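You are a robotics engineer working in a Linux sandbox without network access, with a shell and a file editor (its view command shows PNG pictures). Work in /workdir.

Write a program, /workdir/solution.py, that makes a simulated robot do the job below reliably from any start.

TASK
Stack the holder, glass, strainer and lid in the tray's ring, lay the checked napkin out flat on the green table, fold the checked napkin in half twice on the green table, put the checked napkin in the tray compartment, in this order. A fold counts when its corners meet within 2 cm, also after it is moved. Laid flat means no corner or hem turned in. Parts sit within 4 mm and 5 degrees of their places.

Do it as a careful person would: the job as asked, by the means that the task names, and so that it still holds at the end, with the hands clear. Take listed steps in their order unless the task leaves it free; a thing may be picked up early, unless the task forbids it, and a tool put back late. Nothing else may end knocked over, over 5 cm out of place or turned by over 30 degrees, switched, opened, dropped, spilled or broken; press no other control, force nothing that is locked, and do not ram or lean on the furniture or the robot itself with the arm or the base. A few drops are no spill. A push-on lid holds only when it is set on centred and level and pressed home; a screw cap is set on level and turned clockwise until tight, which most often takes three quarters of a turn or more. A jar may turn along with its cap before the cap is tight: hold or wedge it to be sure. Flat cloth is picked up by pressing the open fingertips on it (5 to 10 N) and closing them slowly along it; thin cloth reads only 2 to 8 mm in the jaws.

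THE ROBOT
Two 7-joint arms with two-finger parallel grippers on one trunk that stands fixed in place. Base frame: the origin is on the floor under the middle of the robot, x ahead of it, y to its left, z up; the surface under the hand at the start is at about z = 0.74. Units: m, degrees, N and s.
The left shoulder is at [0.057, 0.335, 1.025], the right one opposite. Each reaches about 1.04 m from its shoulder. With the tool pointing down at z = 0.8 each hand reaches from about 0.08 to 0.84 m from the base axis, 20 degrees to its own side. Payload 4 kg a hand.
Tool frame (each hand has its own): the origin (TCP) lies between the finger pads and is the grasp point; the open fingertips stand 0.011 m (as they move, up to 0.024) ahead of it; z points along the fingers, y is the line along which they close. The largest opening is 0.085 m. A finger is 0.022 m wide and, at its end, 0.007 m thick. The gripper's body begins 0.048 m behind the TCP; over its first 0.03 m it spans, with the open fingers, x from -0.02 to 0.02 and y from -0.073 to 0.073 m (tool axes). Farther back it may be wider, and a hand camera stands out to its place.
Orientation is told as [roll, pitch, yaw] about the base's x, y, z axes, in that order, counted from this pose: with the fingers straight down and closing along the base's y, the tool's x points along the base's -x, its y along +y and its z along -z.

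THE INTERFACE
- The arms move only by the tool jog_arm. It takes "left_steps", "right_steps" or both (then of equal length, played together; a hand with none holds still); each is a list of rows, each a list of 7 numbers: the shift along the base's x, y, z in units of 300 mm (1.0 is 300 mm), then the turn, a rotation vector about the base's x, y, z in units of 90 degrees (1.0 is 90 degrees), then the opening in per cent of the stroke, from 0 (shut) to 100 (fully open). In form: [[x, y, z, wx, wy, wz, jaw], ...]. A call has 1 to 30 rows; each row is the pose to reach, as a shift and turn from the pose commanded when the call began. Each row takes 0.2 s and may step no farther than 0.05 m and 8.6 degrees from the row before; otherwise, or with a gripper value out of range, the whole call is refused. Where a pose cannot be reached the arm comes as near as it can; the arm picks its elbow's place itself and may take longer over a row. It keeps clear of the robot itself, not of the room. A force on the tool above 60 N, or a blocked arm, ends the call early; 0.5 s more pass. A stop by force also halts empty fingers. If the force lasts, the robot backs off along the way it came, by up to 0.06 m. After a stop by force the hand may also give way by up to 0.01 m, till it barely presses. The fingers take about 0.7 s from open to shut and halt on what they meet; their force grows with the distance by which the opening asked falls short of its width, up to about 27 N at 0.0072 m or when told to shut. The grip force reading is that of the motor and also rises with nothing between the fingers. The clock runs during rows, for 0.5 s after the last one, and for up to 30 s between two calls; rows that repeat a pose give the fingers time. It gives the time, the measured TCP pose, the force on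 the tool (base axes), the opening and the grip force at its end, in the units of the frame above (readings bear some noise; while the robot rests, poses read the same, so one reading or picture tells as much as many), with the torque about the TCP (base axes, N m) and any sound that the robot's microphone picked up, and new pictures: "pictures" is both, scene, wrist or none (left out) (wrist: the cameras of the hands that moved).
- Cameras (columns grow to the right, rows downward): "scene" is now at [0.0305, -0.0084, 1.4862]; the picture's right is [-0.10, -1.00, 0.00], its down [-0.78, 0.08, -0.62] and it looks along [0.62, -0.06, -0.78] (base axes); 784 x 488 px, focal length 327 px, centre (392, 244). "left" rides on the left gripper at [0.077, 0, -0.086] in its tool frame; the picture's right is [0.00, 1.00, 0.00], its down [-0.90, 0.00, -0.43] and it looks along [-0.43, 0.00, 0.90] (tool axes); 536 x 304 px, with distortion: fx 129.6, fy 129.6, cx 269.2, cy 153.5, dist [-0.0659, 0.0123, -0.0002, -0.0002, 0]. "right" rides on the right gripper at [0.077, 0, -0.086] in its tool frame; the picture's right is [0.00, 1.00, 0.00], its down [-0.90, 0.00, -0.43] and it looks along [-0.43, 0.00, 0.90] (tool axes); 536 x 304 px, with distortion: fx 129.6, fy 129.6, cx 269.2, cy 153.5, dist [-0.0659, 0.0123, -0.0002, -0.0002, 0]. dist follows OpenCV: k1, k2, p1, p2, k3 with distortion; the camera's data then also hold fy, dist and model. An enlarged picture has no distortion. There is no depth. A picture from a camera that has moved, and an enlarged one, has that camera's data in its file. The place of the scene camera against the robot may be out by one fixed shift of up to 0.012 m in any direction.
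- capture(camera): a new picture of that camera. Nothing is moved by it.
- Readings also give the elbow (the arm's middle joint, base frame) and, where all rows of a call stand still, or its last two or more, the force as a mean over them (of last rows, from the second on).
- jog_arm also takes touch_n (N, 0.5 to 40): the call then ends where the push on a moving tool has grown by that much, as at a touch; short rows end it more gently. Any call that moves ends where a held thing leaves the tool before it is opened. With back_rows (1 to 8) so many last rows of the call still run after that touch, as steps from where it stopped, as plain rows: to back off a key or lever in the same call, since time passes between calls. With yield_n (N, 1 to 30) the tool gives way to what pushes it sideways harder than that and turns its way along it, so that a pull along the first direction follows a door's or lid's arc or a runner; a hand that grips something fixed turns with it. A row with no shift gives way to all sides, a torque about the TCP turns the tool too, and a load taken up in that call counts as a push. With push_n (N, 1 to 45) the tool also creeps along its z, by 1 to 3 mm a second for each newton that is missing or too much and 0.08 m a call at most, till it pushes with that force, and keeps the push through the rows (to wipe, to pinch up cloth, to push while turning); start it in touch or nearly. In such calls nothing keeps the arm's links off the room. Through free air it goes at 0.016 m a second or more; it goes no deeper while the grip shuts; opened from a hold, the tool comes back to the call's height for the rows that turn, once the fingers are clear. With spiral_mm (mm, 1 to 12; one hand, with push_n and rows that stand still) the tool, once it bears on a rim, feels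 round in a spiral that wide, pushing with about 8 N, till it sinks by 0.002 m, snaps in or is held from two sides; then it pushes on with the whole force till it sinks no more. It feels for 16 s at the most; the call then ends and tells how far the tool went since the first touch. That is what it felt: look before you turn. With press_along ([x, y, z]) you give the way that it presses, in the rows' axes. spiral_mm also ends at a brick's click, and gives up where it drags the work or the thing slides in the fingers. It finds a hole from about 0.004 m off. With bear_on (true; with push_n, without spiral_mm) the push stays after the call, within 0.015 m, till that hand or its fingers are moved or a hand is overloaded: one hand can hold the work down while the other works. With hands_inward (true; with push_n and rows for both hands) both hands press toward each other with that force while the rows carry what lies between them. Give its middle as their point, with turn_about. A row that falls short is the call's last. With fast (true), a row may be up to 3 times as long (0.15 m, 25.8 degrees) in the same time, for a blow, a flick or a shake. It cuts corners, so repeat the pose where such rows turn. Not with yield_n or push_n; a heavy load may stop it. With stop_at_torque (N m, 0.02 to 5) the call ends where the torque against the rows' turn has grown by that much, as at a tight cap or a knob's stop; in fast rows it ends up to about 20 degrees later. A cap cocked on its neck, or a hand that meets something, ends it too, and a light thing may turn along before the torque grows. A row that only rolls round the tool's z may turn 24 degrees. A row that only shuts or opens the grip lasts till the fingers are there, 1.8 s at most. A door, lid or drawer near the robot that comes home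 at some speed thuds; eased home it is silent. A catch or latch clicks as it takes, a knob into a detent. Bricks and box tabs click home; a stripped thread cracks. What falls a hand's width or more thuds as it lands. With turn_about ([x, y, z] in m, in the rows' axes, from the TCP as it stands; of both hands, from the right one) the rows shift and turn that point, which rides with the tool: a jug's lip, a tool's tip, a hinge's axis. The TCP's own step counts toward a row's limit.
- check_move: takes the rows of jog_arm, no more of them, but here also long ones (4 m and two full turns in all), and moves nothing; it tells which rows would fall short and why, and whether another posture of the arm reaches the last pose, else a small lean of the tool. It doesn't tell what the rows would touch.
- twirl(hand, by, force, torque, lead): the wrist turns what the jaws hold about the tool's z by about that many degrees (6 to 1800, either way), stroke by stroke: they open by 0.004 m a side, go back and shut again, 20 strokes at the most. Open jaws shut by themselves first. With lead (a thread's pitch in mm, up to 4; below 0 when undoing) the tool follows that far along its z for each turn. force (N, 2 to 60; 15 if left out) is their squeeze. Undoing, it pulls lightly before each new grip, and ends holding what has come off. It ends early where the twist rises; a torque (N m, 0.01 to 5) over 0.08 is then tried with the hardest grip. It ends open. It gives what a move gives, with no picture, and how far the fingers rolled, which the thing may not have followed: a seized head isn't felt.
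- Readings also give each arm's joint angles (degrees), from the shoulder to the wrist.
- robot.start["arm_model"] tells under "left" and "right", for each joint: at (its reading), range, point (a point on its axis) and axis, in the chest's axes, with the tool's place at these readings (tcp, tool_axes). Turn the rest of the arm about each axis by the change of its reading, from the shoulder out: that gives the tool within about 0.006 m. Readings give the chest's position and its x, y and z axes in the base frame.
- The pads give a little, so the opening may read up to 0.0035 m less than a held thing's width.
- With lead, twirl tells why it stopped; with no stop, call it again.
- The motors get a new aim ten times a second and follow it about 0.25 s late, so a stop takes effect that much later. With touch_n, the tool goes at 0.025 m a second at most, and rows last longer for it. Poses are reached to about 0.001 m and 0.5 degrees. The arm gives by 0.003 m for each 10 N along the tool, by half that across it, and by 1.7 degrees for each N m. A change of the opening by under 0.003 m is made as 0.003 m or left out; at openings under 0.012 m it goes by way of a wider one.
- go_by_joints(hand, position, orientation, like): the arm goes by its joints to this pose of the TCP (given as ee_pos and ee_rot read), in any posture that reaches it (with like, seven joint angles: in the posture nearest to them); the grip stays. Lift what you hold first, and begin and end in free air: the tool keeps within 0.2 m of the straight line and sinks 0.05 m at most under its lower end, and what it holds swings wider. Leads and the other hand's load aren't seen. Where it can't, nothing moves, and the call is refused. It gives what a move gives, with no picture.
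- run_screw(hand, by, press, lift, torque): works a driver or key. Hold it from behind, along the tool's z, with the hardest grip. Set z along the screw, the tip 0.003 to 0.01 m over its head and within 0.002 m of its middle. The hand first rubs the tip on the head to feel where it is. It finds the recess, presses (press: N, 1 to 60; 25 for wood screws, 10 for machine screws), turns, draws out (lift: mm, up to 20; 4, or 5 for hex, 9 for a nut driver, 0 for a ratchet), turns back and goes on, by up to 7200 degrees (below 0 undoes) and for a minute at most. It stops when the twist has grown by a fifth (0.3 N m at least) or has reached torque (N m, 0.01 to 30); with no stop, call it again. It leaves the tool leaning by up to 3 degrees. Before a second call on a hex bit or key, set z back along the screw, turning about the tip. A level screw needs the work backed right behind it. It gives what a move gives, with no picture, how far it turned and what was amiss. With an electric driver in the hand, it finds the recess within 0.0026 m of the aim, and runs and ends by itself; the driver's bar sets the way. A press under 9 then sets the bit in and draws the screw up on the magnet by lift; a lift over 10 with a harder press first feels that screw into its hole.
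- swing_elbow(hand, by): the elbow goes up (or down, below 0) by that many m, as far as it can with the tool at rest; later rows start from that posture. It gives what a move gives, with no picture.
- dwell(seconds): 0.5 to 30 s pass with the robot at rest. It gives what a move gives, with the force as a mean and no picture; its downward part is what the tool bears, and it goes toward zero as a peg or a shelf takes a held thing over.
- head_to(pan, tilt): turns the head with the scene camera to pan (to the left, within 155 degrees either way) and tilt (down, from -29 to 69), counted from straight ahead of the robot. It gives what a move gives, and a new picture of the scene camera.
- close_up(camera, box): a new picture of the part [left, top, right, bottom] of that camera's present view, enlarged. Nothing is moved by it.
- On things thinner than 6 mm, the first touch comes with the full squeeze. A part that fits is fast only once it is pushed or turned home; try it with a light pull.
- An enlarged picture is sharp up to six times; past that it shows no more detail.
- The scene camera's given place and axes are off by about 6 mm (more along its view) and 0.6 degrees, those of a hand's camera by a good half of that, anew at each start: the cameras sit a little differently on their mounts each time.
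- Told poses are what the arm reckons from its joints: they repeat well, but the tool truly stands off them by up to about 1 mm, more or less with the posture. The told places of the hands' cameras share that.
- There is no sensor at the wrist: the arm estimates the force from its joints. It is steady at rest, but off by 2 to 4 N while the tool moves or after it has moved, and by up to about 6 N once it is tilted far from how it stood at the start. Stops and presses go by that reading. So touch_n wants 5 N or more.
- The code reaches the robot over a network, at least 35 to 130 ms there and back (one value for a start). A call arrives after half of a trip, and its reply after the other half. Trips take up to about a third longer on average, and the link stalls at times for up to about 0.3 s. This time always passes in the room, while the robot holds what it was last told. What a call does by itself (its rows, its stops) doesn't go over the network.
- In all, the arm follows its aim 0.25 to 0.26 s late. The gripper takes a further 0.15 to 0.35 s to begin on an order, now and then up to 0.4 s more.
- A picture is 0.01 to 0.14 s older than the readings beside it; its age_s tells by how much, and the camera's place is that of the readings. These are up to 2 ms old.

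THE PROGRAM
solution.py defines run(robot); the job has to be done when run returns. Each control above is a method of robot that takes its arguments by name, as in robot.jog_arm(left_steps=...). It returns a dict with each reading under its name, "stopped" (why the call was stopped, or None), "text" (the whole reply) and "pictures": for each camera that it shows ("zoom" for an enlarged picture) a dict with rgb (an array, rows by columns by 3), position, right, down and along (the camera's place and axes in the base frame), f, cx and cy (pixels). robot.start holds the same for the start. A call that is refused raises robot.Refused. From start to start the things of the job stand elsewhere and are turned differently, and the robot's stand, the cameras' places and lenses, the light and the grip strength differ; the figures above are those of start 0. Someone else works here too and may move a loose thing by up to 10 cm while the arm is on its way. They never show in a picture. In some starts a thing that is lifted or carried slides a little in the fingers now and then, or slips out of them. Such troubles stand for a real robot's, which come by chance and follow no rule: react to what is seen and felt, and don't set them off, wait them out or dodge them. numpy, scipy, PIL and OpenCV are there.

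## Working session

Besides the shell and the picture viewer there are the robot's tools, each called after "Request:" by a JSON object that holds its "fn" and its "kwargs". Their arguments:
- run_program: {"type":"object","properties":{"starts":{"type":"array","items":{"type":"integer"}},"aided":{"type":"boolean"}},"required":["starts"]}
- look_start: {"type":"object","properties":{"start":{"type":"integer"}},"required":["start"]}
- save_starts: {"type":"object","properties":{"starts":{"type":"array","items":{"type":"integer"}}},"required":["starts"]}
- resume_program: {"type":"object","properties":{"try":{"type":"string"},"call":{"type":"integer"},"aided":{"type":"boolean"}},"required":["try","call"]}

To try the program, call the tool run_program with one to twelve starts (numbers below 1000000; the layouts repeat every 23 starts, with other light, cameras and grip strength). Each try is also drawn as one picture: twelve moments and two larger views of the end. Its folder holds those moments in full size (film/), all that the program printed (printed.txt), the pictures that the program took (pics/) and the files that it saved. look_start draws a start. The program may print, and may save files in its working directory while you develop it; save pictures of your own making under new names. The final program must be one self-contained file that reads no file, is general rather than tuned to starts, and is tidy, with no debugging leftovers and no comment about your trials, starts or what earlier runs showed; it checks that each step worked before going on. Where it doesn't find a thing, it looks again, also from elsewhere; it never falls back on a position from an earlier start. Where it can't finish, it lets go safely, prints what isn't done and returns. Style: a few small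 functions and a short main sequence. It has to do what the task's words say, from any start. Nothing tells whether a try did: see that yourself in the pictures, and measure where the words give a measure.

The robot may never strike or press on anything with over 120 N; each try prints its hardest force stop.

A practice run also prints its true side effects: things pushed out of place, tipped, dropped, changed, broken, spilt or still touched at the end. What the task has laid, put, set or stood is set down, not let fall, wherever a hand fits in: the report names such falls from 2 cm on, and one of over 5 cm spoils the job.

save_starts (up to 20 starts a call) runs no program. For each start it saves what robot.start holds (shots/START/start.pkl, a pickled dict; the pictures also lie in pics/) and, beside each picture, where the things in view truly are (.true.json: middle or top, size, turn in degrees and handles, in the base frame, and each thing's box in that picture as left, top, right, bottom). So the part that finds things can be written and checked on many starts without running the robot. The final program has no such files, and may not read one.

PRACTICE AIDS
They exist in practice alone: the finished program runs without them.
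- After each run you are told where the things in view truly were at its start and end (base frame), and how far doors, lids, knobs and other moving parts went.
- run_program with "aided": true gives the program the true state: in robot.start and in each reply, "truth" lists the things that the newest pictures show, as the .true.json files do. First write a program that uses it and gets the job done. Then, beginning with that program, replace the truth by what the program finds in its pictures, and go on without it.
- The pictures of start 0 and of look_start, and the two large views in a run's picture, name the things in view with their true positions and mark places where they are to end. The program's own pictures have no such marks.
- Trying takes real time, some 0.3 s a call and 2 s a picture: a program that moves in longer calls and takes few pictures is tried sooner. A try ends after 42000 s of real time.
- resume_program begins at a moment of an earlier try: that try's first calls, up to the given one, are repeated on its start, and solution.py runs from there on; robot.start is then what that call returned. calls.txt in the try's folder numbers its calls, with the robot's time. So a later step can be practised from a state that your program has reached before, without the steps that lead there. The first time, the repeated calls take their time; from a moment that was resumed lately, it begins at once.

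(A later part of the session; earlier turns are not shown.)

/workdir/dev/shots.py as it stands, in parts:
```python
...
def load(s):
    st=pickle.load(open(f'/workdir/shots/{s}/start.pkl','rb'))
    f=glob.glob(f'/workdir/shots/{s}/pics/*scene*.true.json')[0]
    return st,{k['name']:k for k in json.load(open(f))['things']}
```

View /workdir/start0/pics/000_scene.png

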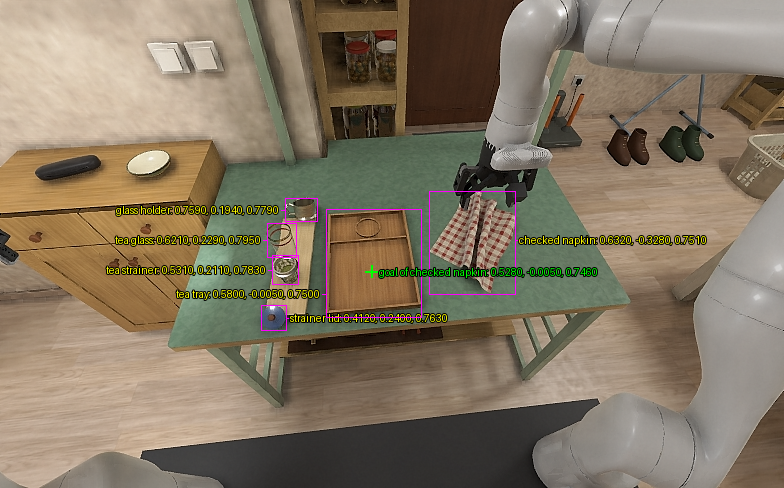

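```bash
cd /workdir/runs/004_start0/pics; python3 -c "
import cv2,glob
for f in sorted(glob.glob('*.png')): print(f,cv2.imread(f).shape)"; cat ../printed.txt | head -40; cat 005_zoom.json; cat 013_zoom.json
```

```text
000_left.png (304, 536, 3)
000_right.png (304, 536, 3)
000_scene.png (488, 784, 3)
003_scene.png (488, 784, 3)
004_zoom.png (488, 784, 3)
005_zoom.png (488, 784, 3)
006_zoom.png (488, 784, 3)
007_zoom.png (488, 784, 3)
008_zoom.png (488, 784, 3)
009_zoom.png (488, 784, 3)
012_left.png (304, 536, 3)
013_zoom.png (306, 536, 3)
015_left.png (304, 536, 3)
016_zoom.png (306, 536, 3)
018_left.png (304, 536, 3)
019_zoom.png (306, 536, 3)
021_left.png (304, 536, 3)
022_zoom.png (306, 536, 3)
026_left.png (304, 536, 3)
027_zoom.png (306, 536, 3)
[{'name': 'glass holder', 'centre': [0.759, 0.194, 0.779], 'size': [0.091, 0.065, 0.057], 'yaw': 115.0, 'tilt': 19, 'foot_top_z': [0.736, 0.823]}, {'name': 'tea glass', 'centre': [0.621, 0.229, 0.795], 'size': [0.062, 0.06, 0.085], 'yaw': 45.0, 'tilt': 0, 'foot_top_z': [0.752, 0.837]}, {'name': 'tea strainer', 'centre': [0.531, 0.211, 0.783], 'size': [0.065, 0.065, 0.062], 'yaw': -92.0, 'tilt': 0, 'foot_top_z': [0.752, 0.814]}, {'name': 'strainer lid', 'centre': [0.412, 0.24, 0.763], 'size': [0.058, 0.058, 0.029], 'yaw': -164.0, 'tilt': 28, 'foot_top_z': [0.733, 0.793]}, {'name': 'checked napkin', 'centre': [0.632, -0.328, 0.751], 'corners': [[0.587, -0.175, 0.741], [0.435, -0.311, 0.741], [0.688, -0.464, 0.741], [0.83, -0.337, 0.741]], 'top_z': 0.779, 'own_corners': [[0.587, -0.175, 0.741], [0.435, -0.311, 0.741], [0.694, -0.449, 0.741], [0.83, -0.337, 0.741]], 'lies_open': 0.57}, {'name': 'green table', 'top': [0.715, -0.09, 0.74], 'size': [1.14, 0.68], 'yaw': -90.0}, {'name': 'tray compartment', 'top': [0.528, -0.005, 0.746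], 'size': [0.22, 0.216], 'yaw': -90.0}, {'name': 'tea tray', 'centre': [0.58, -0.005, 0.75], 'size': [0.236, 0.336, 0.02], 'yaw': -90.0, 'tilt': 0, 'foot_top_z': [0.74, 0.76]}]
glass holder {'position': array([ 0.0304, -0.0084,  1.4862]), 'right': array([-0.0972, -0.9953,  0.    ]), 'down': array([-0.7775,  0.0759, -0.6242]), 'along': array([ 0.6213, -0.0607, -0.7812]), 'f': 2848.9, 'cx': 1176.3, 'cy': 566.4, 'age_s': 0.051, 'rgb': (488, 784, 3)} 8.71 times; it has an f, cx and cy of its own
tea glass {'position': array([ 0.0305, -0.0084,  1.4862]), 'right': array([-0.0972, -0.9953,  0.    ]), 'down': array([-0.7776,  0.0759, -0.6242]), 'along': array([ 0.6212, -0.0607, -0.7813]), 'f': 2848.9, 'cx': 1333.1, 'cy': 278.9, 'age_s': 0.038, 'rgb': (488, 784, 3)} 8.71 times; it has an f, cx and cy of its own
tea strainer {'position': array([ 0.0304, -0.0084,  1.4862]), 'right': array([-0.0972, -0.9953,  0.    ]), 'down': array([-0.7776,  0.076 , -0.6242]), 'along': array([ 0.6213, -0.0607, -0.7813]), 'f': 2848.9, 'cx': 1298.3, 'cy': 26.1, 'age_s': 0.038, 'rgb': (488, 784, 3)} 8.71 times; it has an f, cx and cy of its own
strainer lid {'position': array([ 0.0304, -0.0084,  1.4862]), 'right': array([-0.0972, -0.9953,  0.    ]), 'down': array([-0.7776,  0.076 , -0.6242]), 'along': array([ 0.6213, -0.0607, -0.7813]), 'f': 2848.9, 'cx': 1429.0, 'cy': -383.4, 'age_s': 0.038, 'rgb': (488, 784, 3)} 8.71 times; it has an f, cx and cy of its own
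tea tray {'position': array([ 0.0305, -0.0084,  1.4862]), 'right': array([-0.0972, -0.9953,  0.    ]), 'down': array([-0.7776,  0.076 , -0.6242]), 'along': array([ 0.6213, -0.0607, -0.7813]), 'f': 1246.4, 'cx': 472.1, 'cy': 202.1, 'age_s': 0.045, 'rgb': (488, 784, 3)} 3.81 times; it has an f, cx and cy of its own
checked napkin {'position': array([ 0.0305, -0.0084,  1.4862]), 'right': array([-0.0972, -0.9953,  0.    ]), 'down': array([-0.7776,  0.076 , -0.6242]), 'along': array([ 0.6213, -0.0607, -0.7813]), 'f': 1424.4, 'cx': 12.9, 'cy': 296.3, 'age_s': 0.022, 'rgb': (488, 784, 3)} 4.36 times; it has an f, cx and cy of its own
glass holder {'position': array([0.6616, 0.1946, 0.9858]), 'right': array([0.0011, 1.    , 0.001 ]), 'down': array([ 0.9022, -0.0015,  0.4312]), 'along': array([ 4.312e-01,  5.000e-04, -9.023e-01]), 'f': 236.3, 'cx': 266.2, 'cy': 160.0, 'age_s': 0.03, 'rgb': (306, 536, 3)}
tea glass {'position': array([0.5241, 0.2286, 0.9861]), 'right': array([8.e-04, 1.e+00, 0.e+00]), 'down': array([ 9.016e-01, -8.000e-04,  4.325e-01]), 'along': array([ 4.325e-01, -4.000e-04, -9.016e-01]), 'f': 236.3, 'cx': 266.2, 'cy': 160.0, 'age_s': 0.049, 'rgb': (306, 536, 3)}
tea strainer {'position': array([0.4344, 0.2116, 0.9848]), 'right': array([ 1.e-03,  1.e+00, -1.e-04]), 'down': array([ 9.015e-01, -8.000e-04,  4.329e-01]), 'along': array([ 4.329e-01, -5.000e-04, -9.015e-01]), 'f': 236.3, 'cx': 266.2, 'cy': 160.0, 'age_s': 0.051, 'rgb': (306, 536, 3)}
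strainer lid {'position': array([0.3149, 0.24  , 0.9852]), 'right': array([0.0013, 1.    , 0.    ]), 'down': array([ 0.9011, -0.0011,  0.4336]), 'along': array([ 4.336e-01, -5.000e-04, -9.011e-01]), 'f': 236.3, 'cx': 266.2, 'cy': 160.0, 'age_s': 0.032, 'rgb': (306, 536, 3)}
time_s: 17.7
left_ee_pos: [0.6272, 0.0409, 0.8998]
left_ee_rot: [0.0, -0.1, -0.1]
left_force: [0.5, 0.4, -0.9]
left_wrist_torque: [-0.07, 0.06, 0.05]
left_gripper_width: 0.0853
left_gripper_force: 0.1
left_joint angles: [51.2, 76.9, 103.8, 53.7, -87.3, 108.7, -175.4]
left_elbow: [0.3281, 0.0182, 1.114]
left hand out of reach, approached as far as the arm can: row 1 (row 1: joint 7 at its end (1 is at the shoulder); short by 0.03 m and 0.0 degrees)
right_ee_pos: [0.3496, -0.5503, 1.0496]
right_ee_rot: [0.0, 0.0, -0.1]
right_force: [0.3, -0.7, -1.1]
right_wrist_torque: [-0.02, 0.09, -0.09]
right_gripper_width: 0.0853
right_gripper_force: 0.0
right_joint angles: [-90.7, 43.9, -101.6, 95.4, 42.9, 94.1, 168.5]
right_elbow: [0.0429, -0.617, 1.332]
left joints allow a turn about the tool's z of: [350.0, 0.0]
chest position: [-0.0002, 0.0001, 1.0248]
chest axes: [[1.0, 0.0, 0.0], [0.0, 1.0, 0.0], [0.0, 0.0, 1.0]]
head pan, tilt: [-5.6, 51.4]
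{"position": [0.0305, -0.0084, 1.4862], "right": [-0.0972, -0.9953, 0.0], "down": [-0.7776, 0.0759, -0.6242], "along": [0.6212, -0.0607, -0.7813], "f": 2848.9, "cx": 1333.1, "cy": 278.9, "age_s": 0.038}{"position": [0.6616, 0.1946, 0.9858], "right": [0.0011, 1.0, 0.001], "down": [0.9022, -0.0015, 0.4312], "along": [0.4312, 0.0005, -0.9023], "f": 236.3, "cx": 266.2, "cy": 160.0, "age_s": 0.03}
```

View /workdir/runs/004_start0/pics/004_zoom.png

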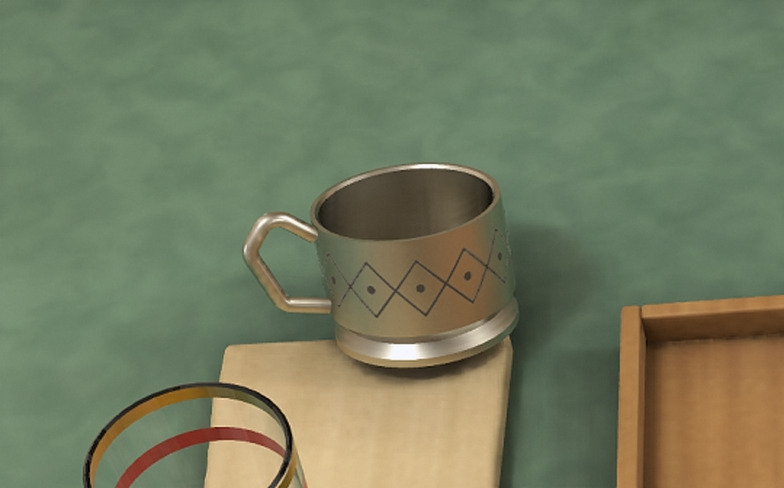

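View /workdir/runs/004_start0/pics/005_zoom.png

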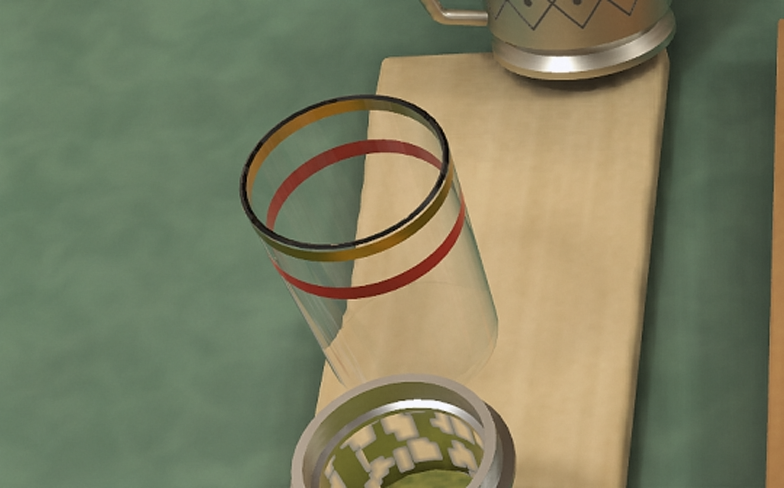

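View /workdir/runs/004_start0/pics/006_zoom.png

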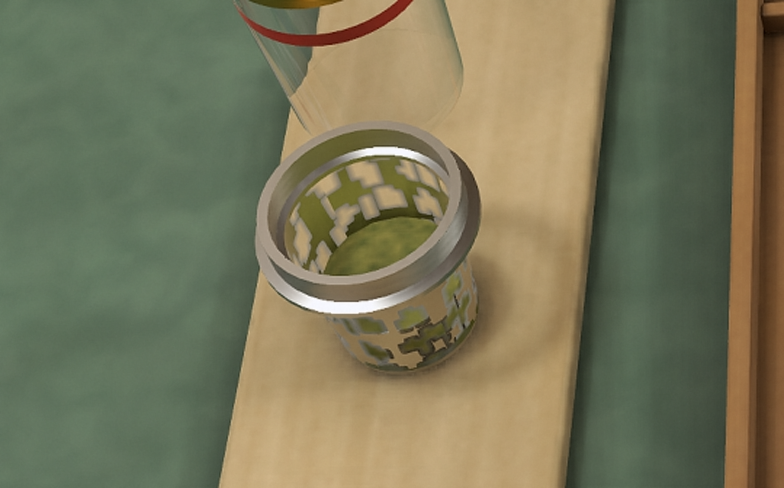

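```bash
cd /workdir/runs/004_start0/pics; python3 -c "
import cv2,numpy as np
a=[cv2.imread(f) for f in ['007_zoom.png','008_zoom.png']]
cv2.imwrite('/tmp/a.png',np.hstack(a))
a=[cv2.imread(f) for f in ['013_zoom.png','016_zoom.png','019_zoom.png','022_zoom.png','027_zoom.png']]
a.append(cv2.resize(cv2.imread('015_left.png'),(536,306)))
cv2.imwrite('/tmp/b.png',np.vstack([np.hstack(a[:3]),np.hstack(a[3:])]))
"
```

```text
(no output)
```

View /tmp/a.png

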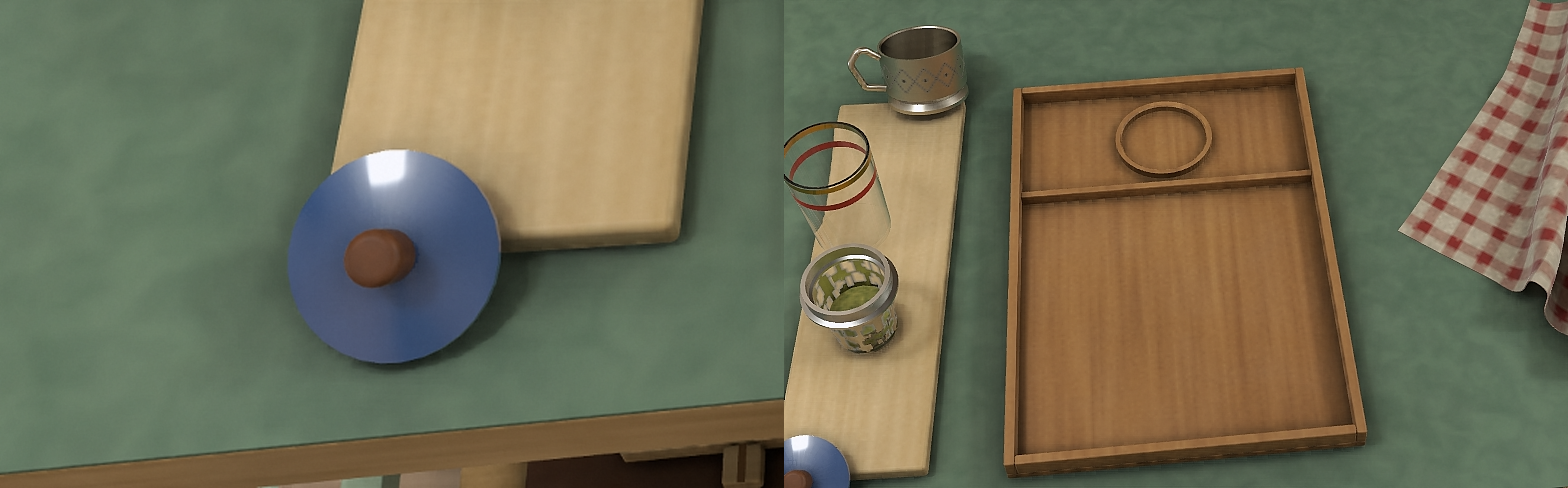

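View /tmp/b.png

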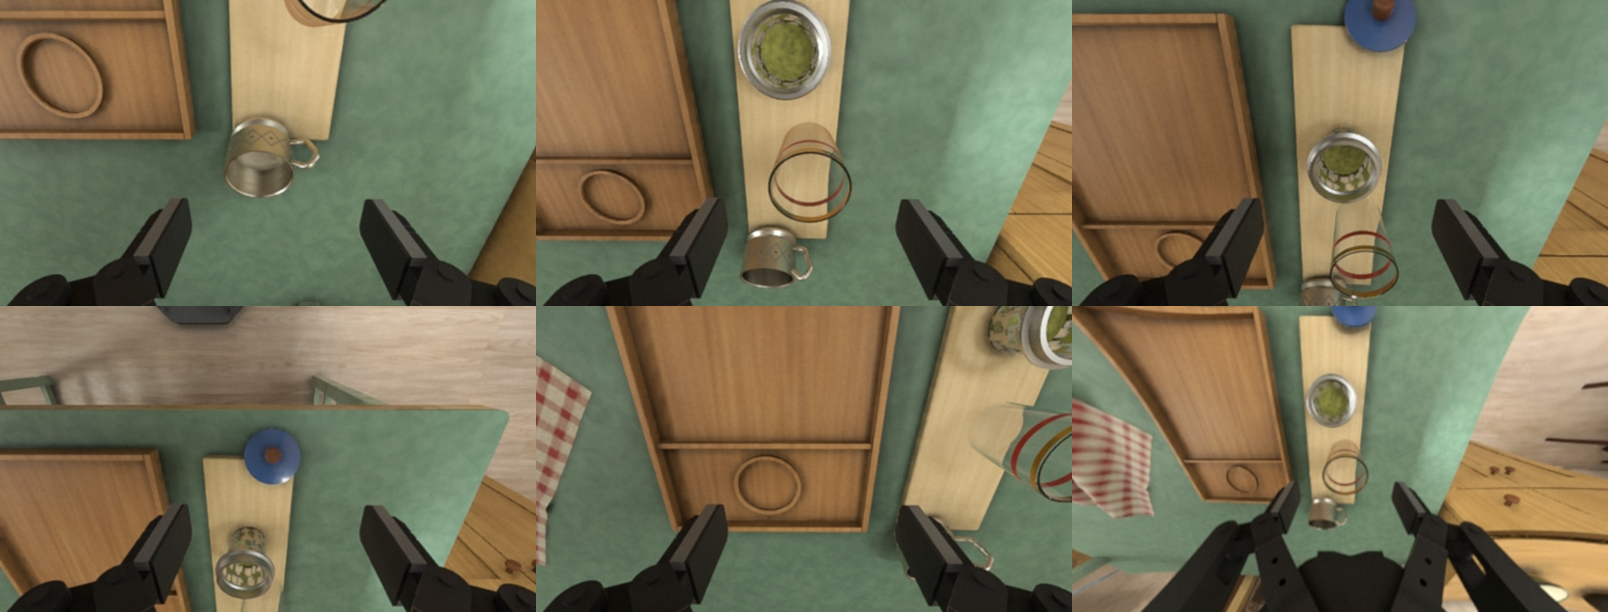

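```bash
mkdir -p /workdir/src && cd /workdir/src && cat > core.py <<'EOF'
import cv2
import numpy as np
from scipy.optimize import least_squares
from scipy.spatial.transform import Rotation

HANDS = ("left", "right")
UP = np.array([0.0, 0.0, 1.0])
TABLE = 0.74
STROKE = 0.085
SHOULDER = {"left": np.array([0.057, 0.335, 1.025]), "right": np.array([0.057, -0.335, 1.025])}
FINGERS_DOWN = np.diag([-1.0, 1.0, -1.0])


class Trouble(Exception):
    """A step did not work out."""


# ---------------------------------------------------------------- geometry

def norm(v):
    return np.linalg.norm(v, axis=-1)


def unit(v):
    v = np.asarray(v, float)
    return v / (norm(v)[..., None] + 1e-12)


def level(v):
    return np.asarray(v, float) * [1, 1, 0]


def heading(v):
    return np.degrees(np.arctan2(v[1], v[0]))


def towards(degrees):
    return np.array([np.cos(np.radians(degrees)), np.sin(np.radians(degrees)), 0.0])


def turn(axis, degrees):
    return Rotation.from_rotvec(unit(axis) * np.radians(degrees)).as_matrix()


def angle(a, b):
    return np.degrees(np.arccos(np.clip(unit(a) @ unit(b), -1, 1)))


def tool(yaw, pitch=0.0):
    """Tool axes: fingers down, turned by yaw, leaning to the camera's side by pitch."""
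    return turn(UP, yaw) @ FINGERS_DOWN @ turn([0, 1, 0], pitch)


def bearing(hand, point):
    return heading(point - SHOULDER[hand])


# ---------------------------------------------------------------- arms

class Arms:
    """Moves the hands along straight lines and keeps the newest readings."""

    def __init__(self, robot):
        self.robot = robot
        self.state = robot.start
        self.jaw = {h: min(100.0, 100 * self.width(h) / STROKE) for h in HANDS}

    def pose(self, hand):
        axes = Rotation.from_euler("xyz", self.state[hand + "_ee_rot"], degrees=True).as_matrix()
        return np.array(self.state[hand + "_ee_pos"], float), axes @ FINGERS_DOWN

    def width(self, hand):
        return self.state[hand + "_gripper_width"]

    def wait(self, seconds):
        self.state = self.robot.dwell(seconds=seconds)

    def rows(self, paths, step, swing):
        """Cuts paths of (position, axes, jaw) into rows; None keeps a value."""
        now = {h: (*self.pose(h), self.jaw[h]) for h in paths}
        rows = {h: [] for h in paths}
        for points in zip(*paths.values()):
            goal = {h: [old if new is None else new for old, new in zip(now[h], (*p, None, None, None))]
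                    for h, p in zip(paths, points)}
            spin = {h: Rotation.from_matrix(goal[h][1] @ now[h][1].T).as_rotvec() for h in paths}
            need = max(max(norm(goal[h][0] - now[h][0]) / step, np.degrees(norm(spin[h])) / swing) for h in paths)
            count = max(1, int(np.ceil(need - 1e-6)))
            for h in paths:
                (p, axes, jaw), (p1, _, jaw1) = now[h], goal[h]
                rows[h] += [(p + t * (p1 - p), Rotation.from_rotvec(t * spin[h]).as_matrix() @ axes, jaw + t * (jaw1 - jaw))
                            for t in np.arange(1, count + 1) / count]
            now = goal
        return rows

    def go(self, paths, step=0.045, swing=8.0, **options):
        """Plays the paths of one or both hands together; tells why it stopped early, if it did."""
        if options.get("fast"):
            step, swing = 0.09, 18.0
        rows = self.rows(paths, step, swing)
        while any(rows.values()):
            steps = {}
            for h in rows:
                p0, axes0 = self.pose(h)
                steps[h] = np.array([[*(p - p0) / 0.3, *Rotation.from_matrix(axes @ axes0.T).as_rotvec() / (np.pi / 2),
                                      np.clip(jaw, 0, 100)] for p, axes, jaw in rows[h][:30]])
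            count = min(int(np.cumprod(norm(s[:, 3:6]) < 1.75).sum()) for s in steps.values())
            self.state = self.robot.jog_arm(**{h + "_steps": s[:count].tolist() for h, s in steps.items()}, **options)
            for h in rows:
                self.jaw[h] = rows[h][count - 1][2]
                rows[h] = rows[h][count:]
            if self.state["stopped"]:
                return self.state["stopped"]
        return None

    def move(self, hand, position=None, axes=None, jaw=None, **options):
        return self.go({hand: [(position, axes, jaw)]}, **options)
EOF
cat > dbg.py <<'EOF'
import pickle, time
def truth(r): return {t['name']:t for t in r.get('truth',[])}
def show(a,h,tag=''):
    l=a.state; print(f"{tag} t={l['time_s']} {h} p={l[h+'_ee_pos']} r={l[h+'_ee_rot']} F={l[h+'_force']} w={l[h+'_gripper_width']} g={l[h+'_gripper_force']} q={l[h+'_joint angles']} stop={l['stopped']}")
    for x in l['text'].split('\n'):
        if 'reach' in x or 'sound' in x: print('   !',x[:200])
def pack(pic):
    d={k:v for k,v in pic.items() if k!='rgb'}; d['png']=cv2.imencode('.png',pic['rgb'])[1]; return d
EOF
cat > x1.py <<'EOF'
def box(c,P,half,size):
    d=P-c['position']; z=d@c['along']; x=np.array([d@c['right'],d@c['down']])/z
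    if 'dist' in c:
        r2=x@x; x=x*(1+c['dist'][0]*r2+c['dist'][1]*r2*r2)
    u=np.array([c['cx'],c['cy']])+c['f']*x; h=half*c['f']/z; hw=np.array([h*size[0]/size[1],h]); hw=np.minimum(hw,np.array(size)/2)
    u=np.clip(u,hw,np.array(size)-hw)
    return [int(round(v)) for v in (*(u-hw),*(u+hw))]
def run(robot):
    a=Arms(robot); T=truth(robot.start); out={'truth0':T,'start':{k:pack(v) for k,v in robot.start['pictures'].items()},'views':{}}
    t0=time.time()
    sc=robot.start['pictures']['scene']; lc=robot.start['pictures']['left']; p0,R0=a.pose('left')
    def lcam():
        p,R=a.pose('left'); Q=R@R0.T; c=dict(lc); c['position']=p+Q@(lc['position']-p0)
        for k in('right','down','along'): c[k]=Q@lc[k]
        return c
    def shot(name,cam,bx):
        r=robot.close_up(camera=cam,box=bx); d=pack(r['pictures']['zoom']); d['pose']=a.pose('left'); d['truth']=truth(r); d['cam']=cam; d['box']=bx; out['views'][name]=d
    tc=np.array(T['tray compartment']['top'])+[0.052,0,0]
    names=['glass holder','tea glass','tea strainer','strainer lid']
    shot('tray','scene',box(sc,tc,0.2,(784,488)))
    shot('board','scene',box(sc,tc+[0,0.2,0.03],0.26,(784,488)))
    for n in names:
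        if n in T: shot('s '+n,'scene',box(sc,np.array(T[n]['centre']),0.11,(784,488)))
    for k,yaw in enumerate((-90,-180,-270)):
        p=tc+towards(yaw)*0.03; p[2]=0.96
        paths={'left':[(p,tool(yaw))]}
        if k==0: paths['right']=[(np.array([0.35,-0.55,1.0]),tool(-100))]
        a.go(paths,fast=True); show(a,'left','cal')
        shot('cal%d'%k,'left',[88,20,448,224])
        if k==1: shot('full','left',[0,0,536,304]); out['raw']=pack(robot.capture(camera='left')['pictures']['left'])
    for n in names:
        if n not in T: continue
        c=np.array(T[n]['centre']); top=T[n]['foot_top_z'][1]; R=tool(bearing('left',c)-180,15); q=np.array([c[0],c[1],top])
        for k,d in enumerate((0.13,0.045)):
            a.go({'left':([(a.pose('left')[0]*[1,1,0]+[0,0,0.95],)] if k==0 else [])+[(q-R[:,2]*d,R)]},fast=True); show(a,'left',n)
            shot('w%d '%k+n,'left',box(lcam(),c,0.09,(536,304)))
    pickle.dump(out,open('data.pkl','wb')); print('real',time.time()-t0)
EOF
cat > mk.sh <<'EOF'
#!/bin/sh
cd /workdir/src; cat "$@" > ../solution.py; python3 -c "import ast;ast.parse(open('/workdir/solution.py').read())"
EOF
chmod +x mk.sh; ./mk.sh core.py dbg.py x1.py; python3 -c "
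import pickle; s=pickle.load(open('/workdir/shots/0/start.pkl','rb')); print(s.keys()); print({k:v for k,v in s['pictures']['left'].items() if k!='rgb'}); print(s['arm_model'])"
```

```text
dict_keys(['stopped', 'text', 'time_s', 'left_ee_pos', 'left_ee_rot', 'left_force', 'left_wrist_torque', 'left_gripper_width', 'left_gripper_force', 'left_joint angles', 'left_elbow', 'right_ee_pos', 'right_ee_rot', 'right_force', 'right_wrist_torque', 'right_gripper_width', 'right_gripper_force', 'right_joint angles', 'right_elbow', 'chest position', 'chest axes', 'head pan, tilt', 'pictures', 'arm_model'])
{'position': array([0.3422, 0.6402, 1.1332]), 'right': array([-0.0013,  1.    ,  0.0013]), 'down': array([9.026e-01, 5.000e-04, 4.304e-01]), 'along': array([ 0.4304,  0.0017, -0.9026]), 'f': 129.6, 'cx': 269.2, 'cy': 153.5, 'fy': 129.6, 'dist': array([-0.0659,  0.0123, -0.0002, -0.0002,  0.    ]), 'model': 'radial', 'age_s': 0.047}
{'left': {'at': [-28.15, 23.36, 19.91, 77.59, -7.86, 80.39, -132.16], 'range': [[-175.0, 175.0], [-126.0, 126.0], [-175.0, 175.0], [2.0, 145.0], [-175.0, 175.0], [-117.0, 117.0], [-175.0, 175.0]], 'point': [[0.06, 0.33, -0.1284], [0.0575, 0.3347, 0.0], [0.128, 0.3797, 0.1931], [0.2062, 0.4147, 0.3854], [0.3486, 0.5628, 0.3498], [0.4188, 0.6401, 0.3321], [0.419, 0.64, 0.1646]], 'axis': [[0.0, 0.0, -1.0], [-0.4717, 0.8817, 0.0], [0.3497, 0.1871, 0.918], [-0.7192, 0.6816, 0.135], [0.6616, 0.7311, -0.1668], [-0.7415, 0.671, 0.0002], [-0.0001, 0.0002, -1.0]], 'slides': [False, False, False, False, False, False, False], 'tcp': [0.4189, 0.64, 0.0226], 'tool_axes': [[-1.0, -0.0004, 0.0001], [-0.0004, 1.0, 0.0002], [-0.0001, 0.0002, -1.0]]}, 'right': {'at': [-31.04, 32.99, -69.46, 86.83, 31.07, 81.65, 140.09], 'range': [[-175.0, 175.0], [-126.0, 126.0], [-175.0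, 175.0], [2.0, 145.0], [-175.0, 175.0], [-117.0, 117.0], [-175.0, 175.0]], 'point': [[0.06, -0.33, -0.1284], [0.0572, -0.3346, 0.0], [0.1521, -0.3991, 0.1765], [0.2471, -0.4537, 0.3562], [0.4023, -0.317, 0.3293], [0.4827, -0.2497, 0.314], [0.4828, -0.2496, 0.1466]], 'axis': [[0.0, 0.0, 1.0], [0.5156, 0.8568, 0.0], [-0.4666, 0.2808, -0.8388], [-0.4921, 0.7055, 0.5099], [-0.7596, -0.6342, 0.1443], [-0.641, 0.7676, -0.0008], [-0.0013, 0.0, 1.0]], 'slides': [False, False, False, False, False, False, False], 'tcp': [0.4829, -0.2496, 0.0045], 'tool_axes': [[-1.0, 0.0009, -0.0013], [0.0009, 1.0, 0.0], [0.0013, 0.0, -1.0]]}}
```

Request:
{"fn": "run_program", "kwargs": {"starts": [23,39], "aided": true}}

```text
start 23: the program ran to its end; ended at 21 s after 31 calls; force stops 0; side effects: none; picture: runs/024_start23/film.png
truly, at the start (base frame, m): glass holder middle [0.759, 0.194, 0.779], turned 115.0 degrees; tea glass middle [0.621, 0.229, 0.795], turned 45.0 degrees; tea strainer middle [0.531, 0.211, 0.783], turned -92.0 degrees; strainer lid middle [0.412, 0.24, 0.763], turned -164.0 degrees; checked napkin middle [0.632, -0.328, 0.751], its own corners [[0.587, -0.175, 0.741], [0.435, -0.311, 0.741], [0.694, -0.449, 0.741], [0.83, -0.337, 0.741]], 57% lying open; green table top [0.715, -0.09, 0.74], turned -90.0 degrees; tray compartment top [0.528, -0.005, 0.746], turned -90.0 degrees; narrow board middle [0.586, 0.209, 0.746], turned -92.0 degrees; tea tray middle [0.58, -0.005, 0.75], turned -90.0 degrees
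truly, at the end (base frame, m): glass holder middle [0.759, 0.194, 0.779], turned 115.0 degrees; tea glass middle [0.621, 0.229, 0.795], turned 45.0 degrees; tea strainer middle [0.531, 0.211, 0.783], turned -92.0 degrees; strainer lid middle [0.412, 0.24, 0.763], turned -164.0 degrees; checked napkin middle [0.632, -0.328, 0.751], its own corners [[0.587, -0.175, 0.741], [0.435, -0.311, 0.741], [0.694, -0.449, 0.741], [0.83, -0.337, 0.741]], 57% lying open; green table top [0.715, -0.09, 0.74], turned -90.0 degrees; tray compartment top [0.528, -0.005, 0.746], turned -90.0 degrees; narrow board middle [0.586, 0.209, 0.746], turned -92.0 degrees; tea tray middle [0.58, -0.005, 0.75], turned -90.0 degrees
cal t=4.0 left p=[0.5426, 0.0131, 0.9859] r=[-0.1, -0.1, -67.9] F=[-1.2, -1.7, 0.4] w=0.0853 g=0.2 q=[9.5, 74.2, -112.9, 59.1, 87.3, 117.3, 175.4] stop=None
   ! left hand out of reach, approached as far as the arm can: row 5 (row 5: joint 6, 7 at its end (1 is at the shoulder); short by 0.021 m and 7.0 degrees)
cal t=4.9 left p=[0.5424, 0.014, 0.9858] r=[-0.1, -0.1, -67.8] F=[-0.8, -1.6, -0.3] w=0.0853 g=0.0 q=[9.4, 74.2, -112.9, 59.2, 87.2, 117.3, 175.4] stop=None
   ! left hand out of reach, approached as far as the arm can: row 1 (row 1: joint 6, 7 at its end (1 is at the shoulder); short by 0.005 m and 16.0 degrees)
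cal t=8.4 left p=[0.5798, 0.0256, 0.9601] r=[-0.2, -0.4, 90.1] F=[-0.2, -1.1, 0.1] w=0.0853 g=0.1 q=[31.4, 44.1, 2.1, 56.3, -1.1, 79.6, 60.3] stop=None
glass holder t=11.0 left p=[0.7262, 0.1998, 0.9486] r=[0.3, 15.3, 168.5] F=[1.1, 0.1, 1.2] w=0.0853 g=0.0 q=[19.7, 44.7, 19.8, 61.0, -17.4, 61.5, 10.7] stop=None
glass holder t=11.9 left p=[0.7497, 0.1959, 0.8724] r=[-0.1, 15.5, 168.8] F=[0.6, -0.4, 4.5] w=0.0853 g=0.1 q=[19.0, 51.8, 18.4, 61.1, -18.3, 53.9, 10.7] stop=None
tea glass t=14.2 left p=[0.5864, 0.2363, 0.9559] r=[0.0, 14.4, 169.4] F=[0.9, -1.1, 2.7] w=0.0853 g=0.0 q=[24.2, 26.0, 21.0, 93.5, -13.5, 48.3, 12.1] stop=None
tea glass t=15.7 left p=[0.6087, 0.2304, 0.881] r=[-0.1, 15.0, 169.3] F=[0.9, 0.3, 1.3] w=0.0853 g=0.1 q=[21.7, 33.9, 17.7, 95.6, -17.0, 37.8, 14.8] stop=None
tea strainer t=17.7 left p=[0.4996, 0.22, 0.9403] r=[0.2, 15.1, 165.5] F=[0.5, 0.3, 1.7] w=0.0853 g=0.0 q=[28.2, 16.9, 18.5, 110.6, -10.3, 38.7, 10.7] stop=None
tea strainer t=18.6 left p=[0.5199, 0.2144, 0.8577] r=[-0.4, 14.9, 165.3] F=[0.1, -0.5, 1.7] w=0.0853 g=0.0 q=[24.6, 27.6, 14.3, 113.2, -15.6, 25.8, 15.2] stop=None
strainer lid t=20.0 left p=[0.3782, 0.248, 0.9175] r=[0.5, 15.3, 164.9] F=[0.8, -0.7, 1.2] w=0.0853 g=0.2 q=[33.0, 3.8, 21.0, 133.0, -5.6, 28.2, 7.5] stop=None
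strainer lid t=20.9 left p=[0.4019, 0.2444, 0.8371] r=[-0.3, 14.6, 165.1] F=[1.3, -0.5, 3.0] w=0.0853 g=0.1 q=[22.8, 19.5, 11.1, 135.7, -20.8, 11.2, 22.1] stop=None
real 91.820232629776

start 39: the program ran to its end; ended at 23 s after 30 calls; force stops 0; side effects: none; picture: runs/024_start39/film.png
truly, at the start (base frame, m): glass holder middle [0.771, 0.412, 0.78], turned 177.0 degrees; tea glass middle [0.633, 0.53, 0.769], turned -175.0 degrees; tea strainer middle [0.545, 0.398, 0.783], turned -89.0 degrees; strainer lid middle [0.461, 0.374, 0.766], turned 121.0 degrees; checked napkin middle [0.626, -0.146, 0.752], its own corners [[0.54, -0.042, 0.741], [0.433, -0.187, 0.741], [0.721, -0.245, 0.741], [0.818, -0.098, 0.741]], 56% lying open; green table top [0.715, 0.11, 0.74], turned -90.0 degrees; tray compartment top [0.528, 0.195, 0.746], turned -90.0 degrees; narrow board middle [0.6, 0.399, 0.746], turned -89.0 degrees; tea tray middle [0.58, 0.195, 0.75], turned -90.0 degrees
truly, at the end (base frame, m): glass holder middle [0.771, 0.412, 0.78], turned 177.0 degrees; tea glass middle [0.633, 0.53, 0.769], turned -175.0 degrees; tea strainer middle [0.545, 0.398, 0.783], turned -89.0 degrees; strainer lid middle [0.461, 0.374, 0.766], turned 121.0 degrees; checked napkin middle [0.626, -0.146, 0.752], its own corners [[0.54, -0.042, 0.741], [0.433, -0.187, 0.741], [0.721, -0.245, 0.741], [0.818, -0.098, 0.741]], 56% lying open; green table top [0.715, 0.11, 0.74], turned -90.0 degrees; tray compartment top [0.528, 0.195, 0.746], turned -90.0 degrees; narrow board middle [0.6, 0.399, 0.746], turned -89.0 degrees; tea tray middle [0.58, 0.195, 0.75], turned -90.0 degrees
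truly, parts that move: work kitchen light switch turns from 0 (shut) to 14 (open) degrees: 14 at the start, 14 to 14 on the way, 14 at the end; shoe brush drawer slides from 0 (shut) to 192 (open) mm: 0 at the start, 0 to 0 on the way, 0 at the end
cal t=3.6 left p=[0.5805, 0.1676, 0.9608] r=[-0.3, 0.1, -89.9] F=[-1.7, -0.5, -0.3] w=0.0851 g=0.0 q=[28.3, 36.5, 20.5, 72.3, -12.5, 73.6, -98.0] stop=None
cal t=5.7 left p=[0.5498, 0.1958, 0.9603] r=[0.3, 0.1, 179.8] F=[-0.9, 0.6, -1.1] w=0.0851 g=0.1 q=[-12.9, 40.3, -51.4, 79.8, 31.4, 74.5, -39.7] stop=None
cal t=9.0 left p=[0.5798, 0.2215, 0.9589] r=[-0.1, -0.2, 89.9] F=[0.0, 0.5, -0.2] w=0.0851 g=0.0 q=[-21.2, 58.3, -82.6, 74.2, 57.8, 92.3, 38.6] stop=None
glass holder t=11.2 left p=[0.7378, 0.4082, 0.9471] r=[0.5, 14.9, -173.2] F=[-0.6, -0.1, 0.4] w=0.0851 g=0.0 q=[-29.8, 58.8, -65.4, 57.6, 57.6, 75.3, -28.1] stop=None
glass holder t=12.2 left p=[0.7605, 0.4106, 0.8704] r=[-0.3, 15.5, -174.1] F=[-0.5, -0.8, 4.1] w=0.0851 g=0.4 q=[-28.4, 65.1, -62.4, 58.5, 62.0, 68.5, -29.3] stop=None
tea glass t=14.5 left p=[0.6002, 0.519, 0.9221] r=[-0.2, 14.5, -161.6] F=[0.6, 0.1, 0.7] w=0.0851 g=0.0 q=[-54.1, 50.1, -67.3, 86.8, 56.9, 63.7, -40.3] stop=None
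tea glass t=16.2 left p=[0.6212, 0.5282, 0.8467] r=[0.2, 15.1, -161.3] F=[-0.2, -0.6, 0.1] w=0.0851 g=0.0 q=[-51.4, 56.8, -61.4, 87.8, 63.7, 56.2, -44.1] stop=None
tea strainer t=18.7 left p=[0.5123, 0.3926, 0.939] r=[0.0, 14.9, -172.5] F=[0.8, 0.7, 0.3] w=0.0851 g=0.0 q=[-56.4, 39.4, -76.3, 107.9, 53.7, 57.1, -48.0] stop=None
tea strainer t=19.7 left p=[0.5333, 0.3962, 0.8584] r=[0.1, 14.7, -172.4] F=[0.0, 0.2, 0.4] w=0.0851 g=0.2 q=[-48.9, 46.5, -65.2, 110.4, 65.0, 49.1, -56.0] stop=None
strainer lid t=21.3 left p=[0.4268, 0.371, 0.906] r=[-0.5, 15.7, -174.9] F=[-0.8, 1.0, 1.1] w=0.0851 g=0.0 q=[-63.4, 32.6, -79.4, 126.3, 56.9, 45.0, -56.2] stop=None
strainer lid t=22.4 left p=[0.4497, 0.3728, 0.8247] r=[0.3, 14.6, -174.4] F=[-1.0, 0.0, 1.2] w=0.0851 g=0.0 q=[-49.2, 41.5, -61.3, 127.9, 75.4, 37.9, -71.3] stop=None
real 94.51940369606018
```

```bash
cd /workdir; ls runs/024_start23 runs/024_start39; cat > src/dd.py <<'EOF'
import pickle,cv2,numpy as np,glob
def unpack(d):
    d=dict(d); d['rgb']=cv2.imdecode(d.pop('png'),cv2.IMREAD_UNCHANGED); return d
def load(path):
    o=pickle.load(open(path,'rb')); o['views']={k:unpack(v) for k,v in o['views'].items()}; o['start']={k:unpack(v) for k,v in o['start'].items()}
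    return o
def mont(ims,cols,out,size=(536,306)):
    P=[cv2.resize(i,size,interpolation=cv2.INTER_AREA) for i in ims]
    while len(P)%cols: P.append(P[0]*0)
    cv2.imwrite(out,np.vstack([np.hstack(P[i:i+cols]) for i in range(0,len(P),cols)])[:,:,::-1])
EOF
cd src; python3 -c "
from dd import *
o=load('../runs/024_start39/data.pkl')
for k,v in o['views'].items(): print(k,v['rgb'].shape,v['box'],v['f'],v['cx'],v['cy'],v['position'],v['age_s'], np.round(v['pose'][1].T@(v['position']-v['pose'][0]),4) if v['cam']=='left' else '')
V=o['views']
mont([V[k]['rgb'] for k in V],3,'/tmp/a.png')
"
```

```text
runs/024_start23:
calls.txt
data.pkl
film
film.png
pics
printed.txt
solution.py

runs/024_start39:
calls.txt
data.pkl
film
film.png
pics
printed.txt
solution.py
tray (488, 784, 3) [261, 174, 474, 306] 1137.7 482.2 258.7 [0.0278 0.0157 1.4841] 0.038 
board (488, 784, 3) [164, 139, 441, 311] 874.8 645.3 297.8 [0.0278 0.0157 1.4841] 0.041 
s glass holder (488, 784, 3) [265, 149, 370, 214] 2307.8 948.3 710.7 [0.0278 0.0157 1.4841] 0.031 
s tea glass (488, 784, 3) [213, 173, 324, 242] 2183.1 1264.3 501.8 [0.0278 0.0157 1.4841] 0.045 
s tea strainer (488, 784, 3) [236, 194, 357, 269] 2002.7 1010.8 325.0 [0.0278 0.0157 1.4841] 0.052 
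s strainer lid (488, 784, 3) [232, 220, 358, 299] 1909.3 991.2 148.3 [0.0278 0.0157 1.4841] 0.022 
cal0 (306, 536, 3) [88, 20, 448, 224] 176.0 269.4 198.9 [0.5804 0.2442 1.0468] 0.021 [ 0.0768 -0.0004 -0.0859]
cal1 (306, 536, 3) [88, 20, 448, 224] 176.0 269.4 198.9 [0.6264 0.196  1.0459] 0.017 [ 0.0767 -0.     -0.0855]
full (306, 536, 3) [0, 0, 536, 304] 120.9 268.5 154.6 [0.6261 0.1957 1.0455] 0.047 [ 0.0764  0.0003 -0.0851]
cal2 (306, 536, 3) [88, 20, 448, 224] 176.0 269.4 198.9 [0.5794 0.1443 1.0448] 0.017 [ 0.0769  0.0001 -0.0862]
w0 glass holder (306, 536, 3) [192, 95, 345, 182] 438.4 270.4 206.0 [0.789  0.415  1.0501] 0.033 [ 0.0764  0.0001 -0.0863]
w1 glass holder (306, 536, 3) [165, 98, 373, 216] 316.4 268.3 143.6 [0.8103 0.416  0.9669] 0.037 [ 0.0741 -0.0007 -0.0796]
w0 tea glass (306, 536, 3) [189, 92, 350, 183] 415.4 266.7 206.8 [0.6505 0.5356 1.0246] 0.043 [ 0.0769 -0.0002 -0.086 ]
w1 tea glass (306, 536, 3) [159, 95, 382, 221] 293.0 264.5 142.0 [0.6699 0.545  0.9497] 0.032 [ 0.0766  0.     -0.086 ]
w0 tea strainer (306, 536, 3) [189, 94, 349, 184] 418.4 268.6 202.1 [0.5638 0.3995 1.0419] 0.024 [ 0.0767 -0.0001 -0.0861]
w1 tea strainer (306, 536, 3) [156, 94, 382, 222] 288.8 268.1 142.0 [0.585  0.4027 0.9612] 0.029 [ 0.0765  0.0005 -0.0862]
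w0 strainer lid (306, 536, 3) [185, 92, 355, 188] 392.2 265.2 196.1 [0.4778 0.3751 1.0094] 0.037 [ 0.0772 -0.0003 -0.0857]
w1 strainer lid (306, 536, 3) [145, 91, 393, 231] 260.5 268.1 136.3 [0.5017 0.3785 0.9277] 0.025 [ 0.0766 -0.0001 -0.0865]
```

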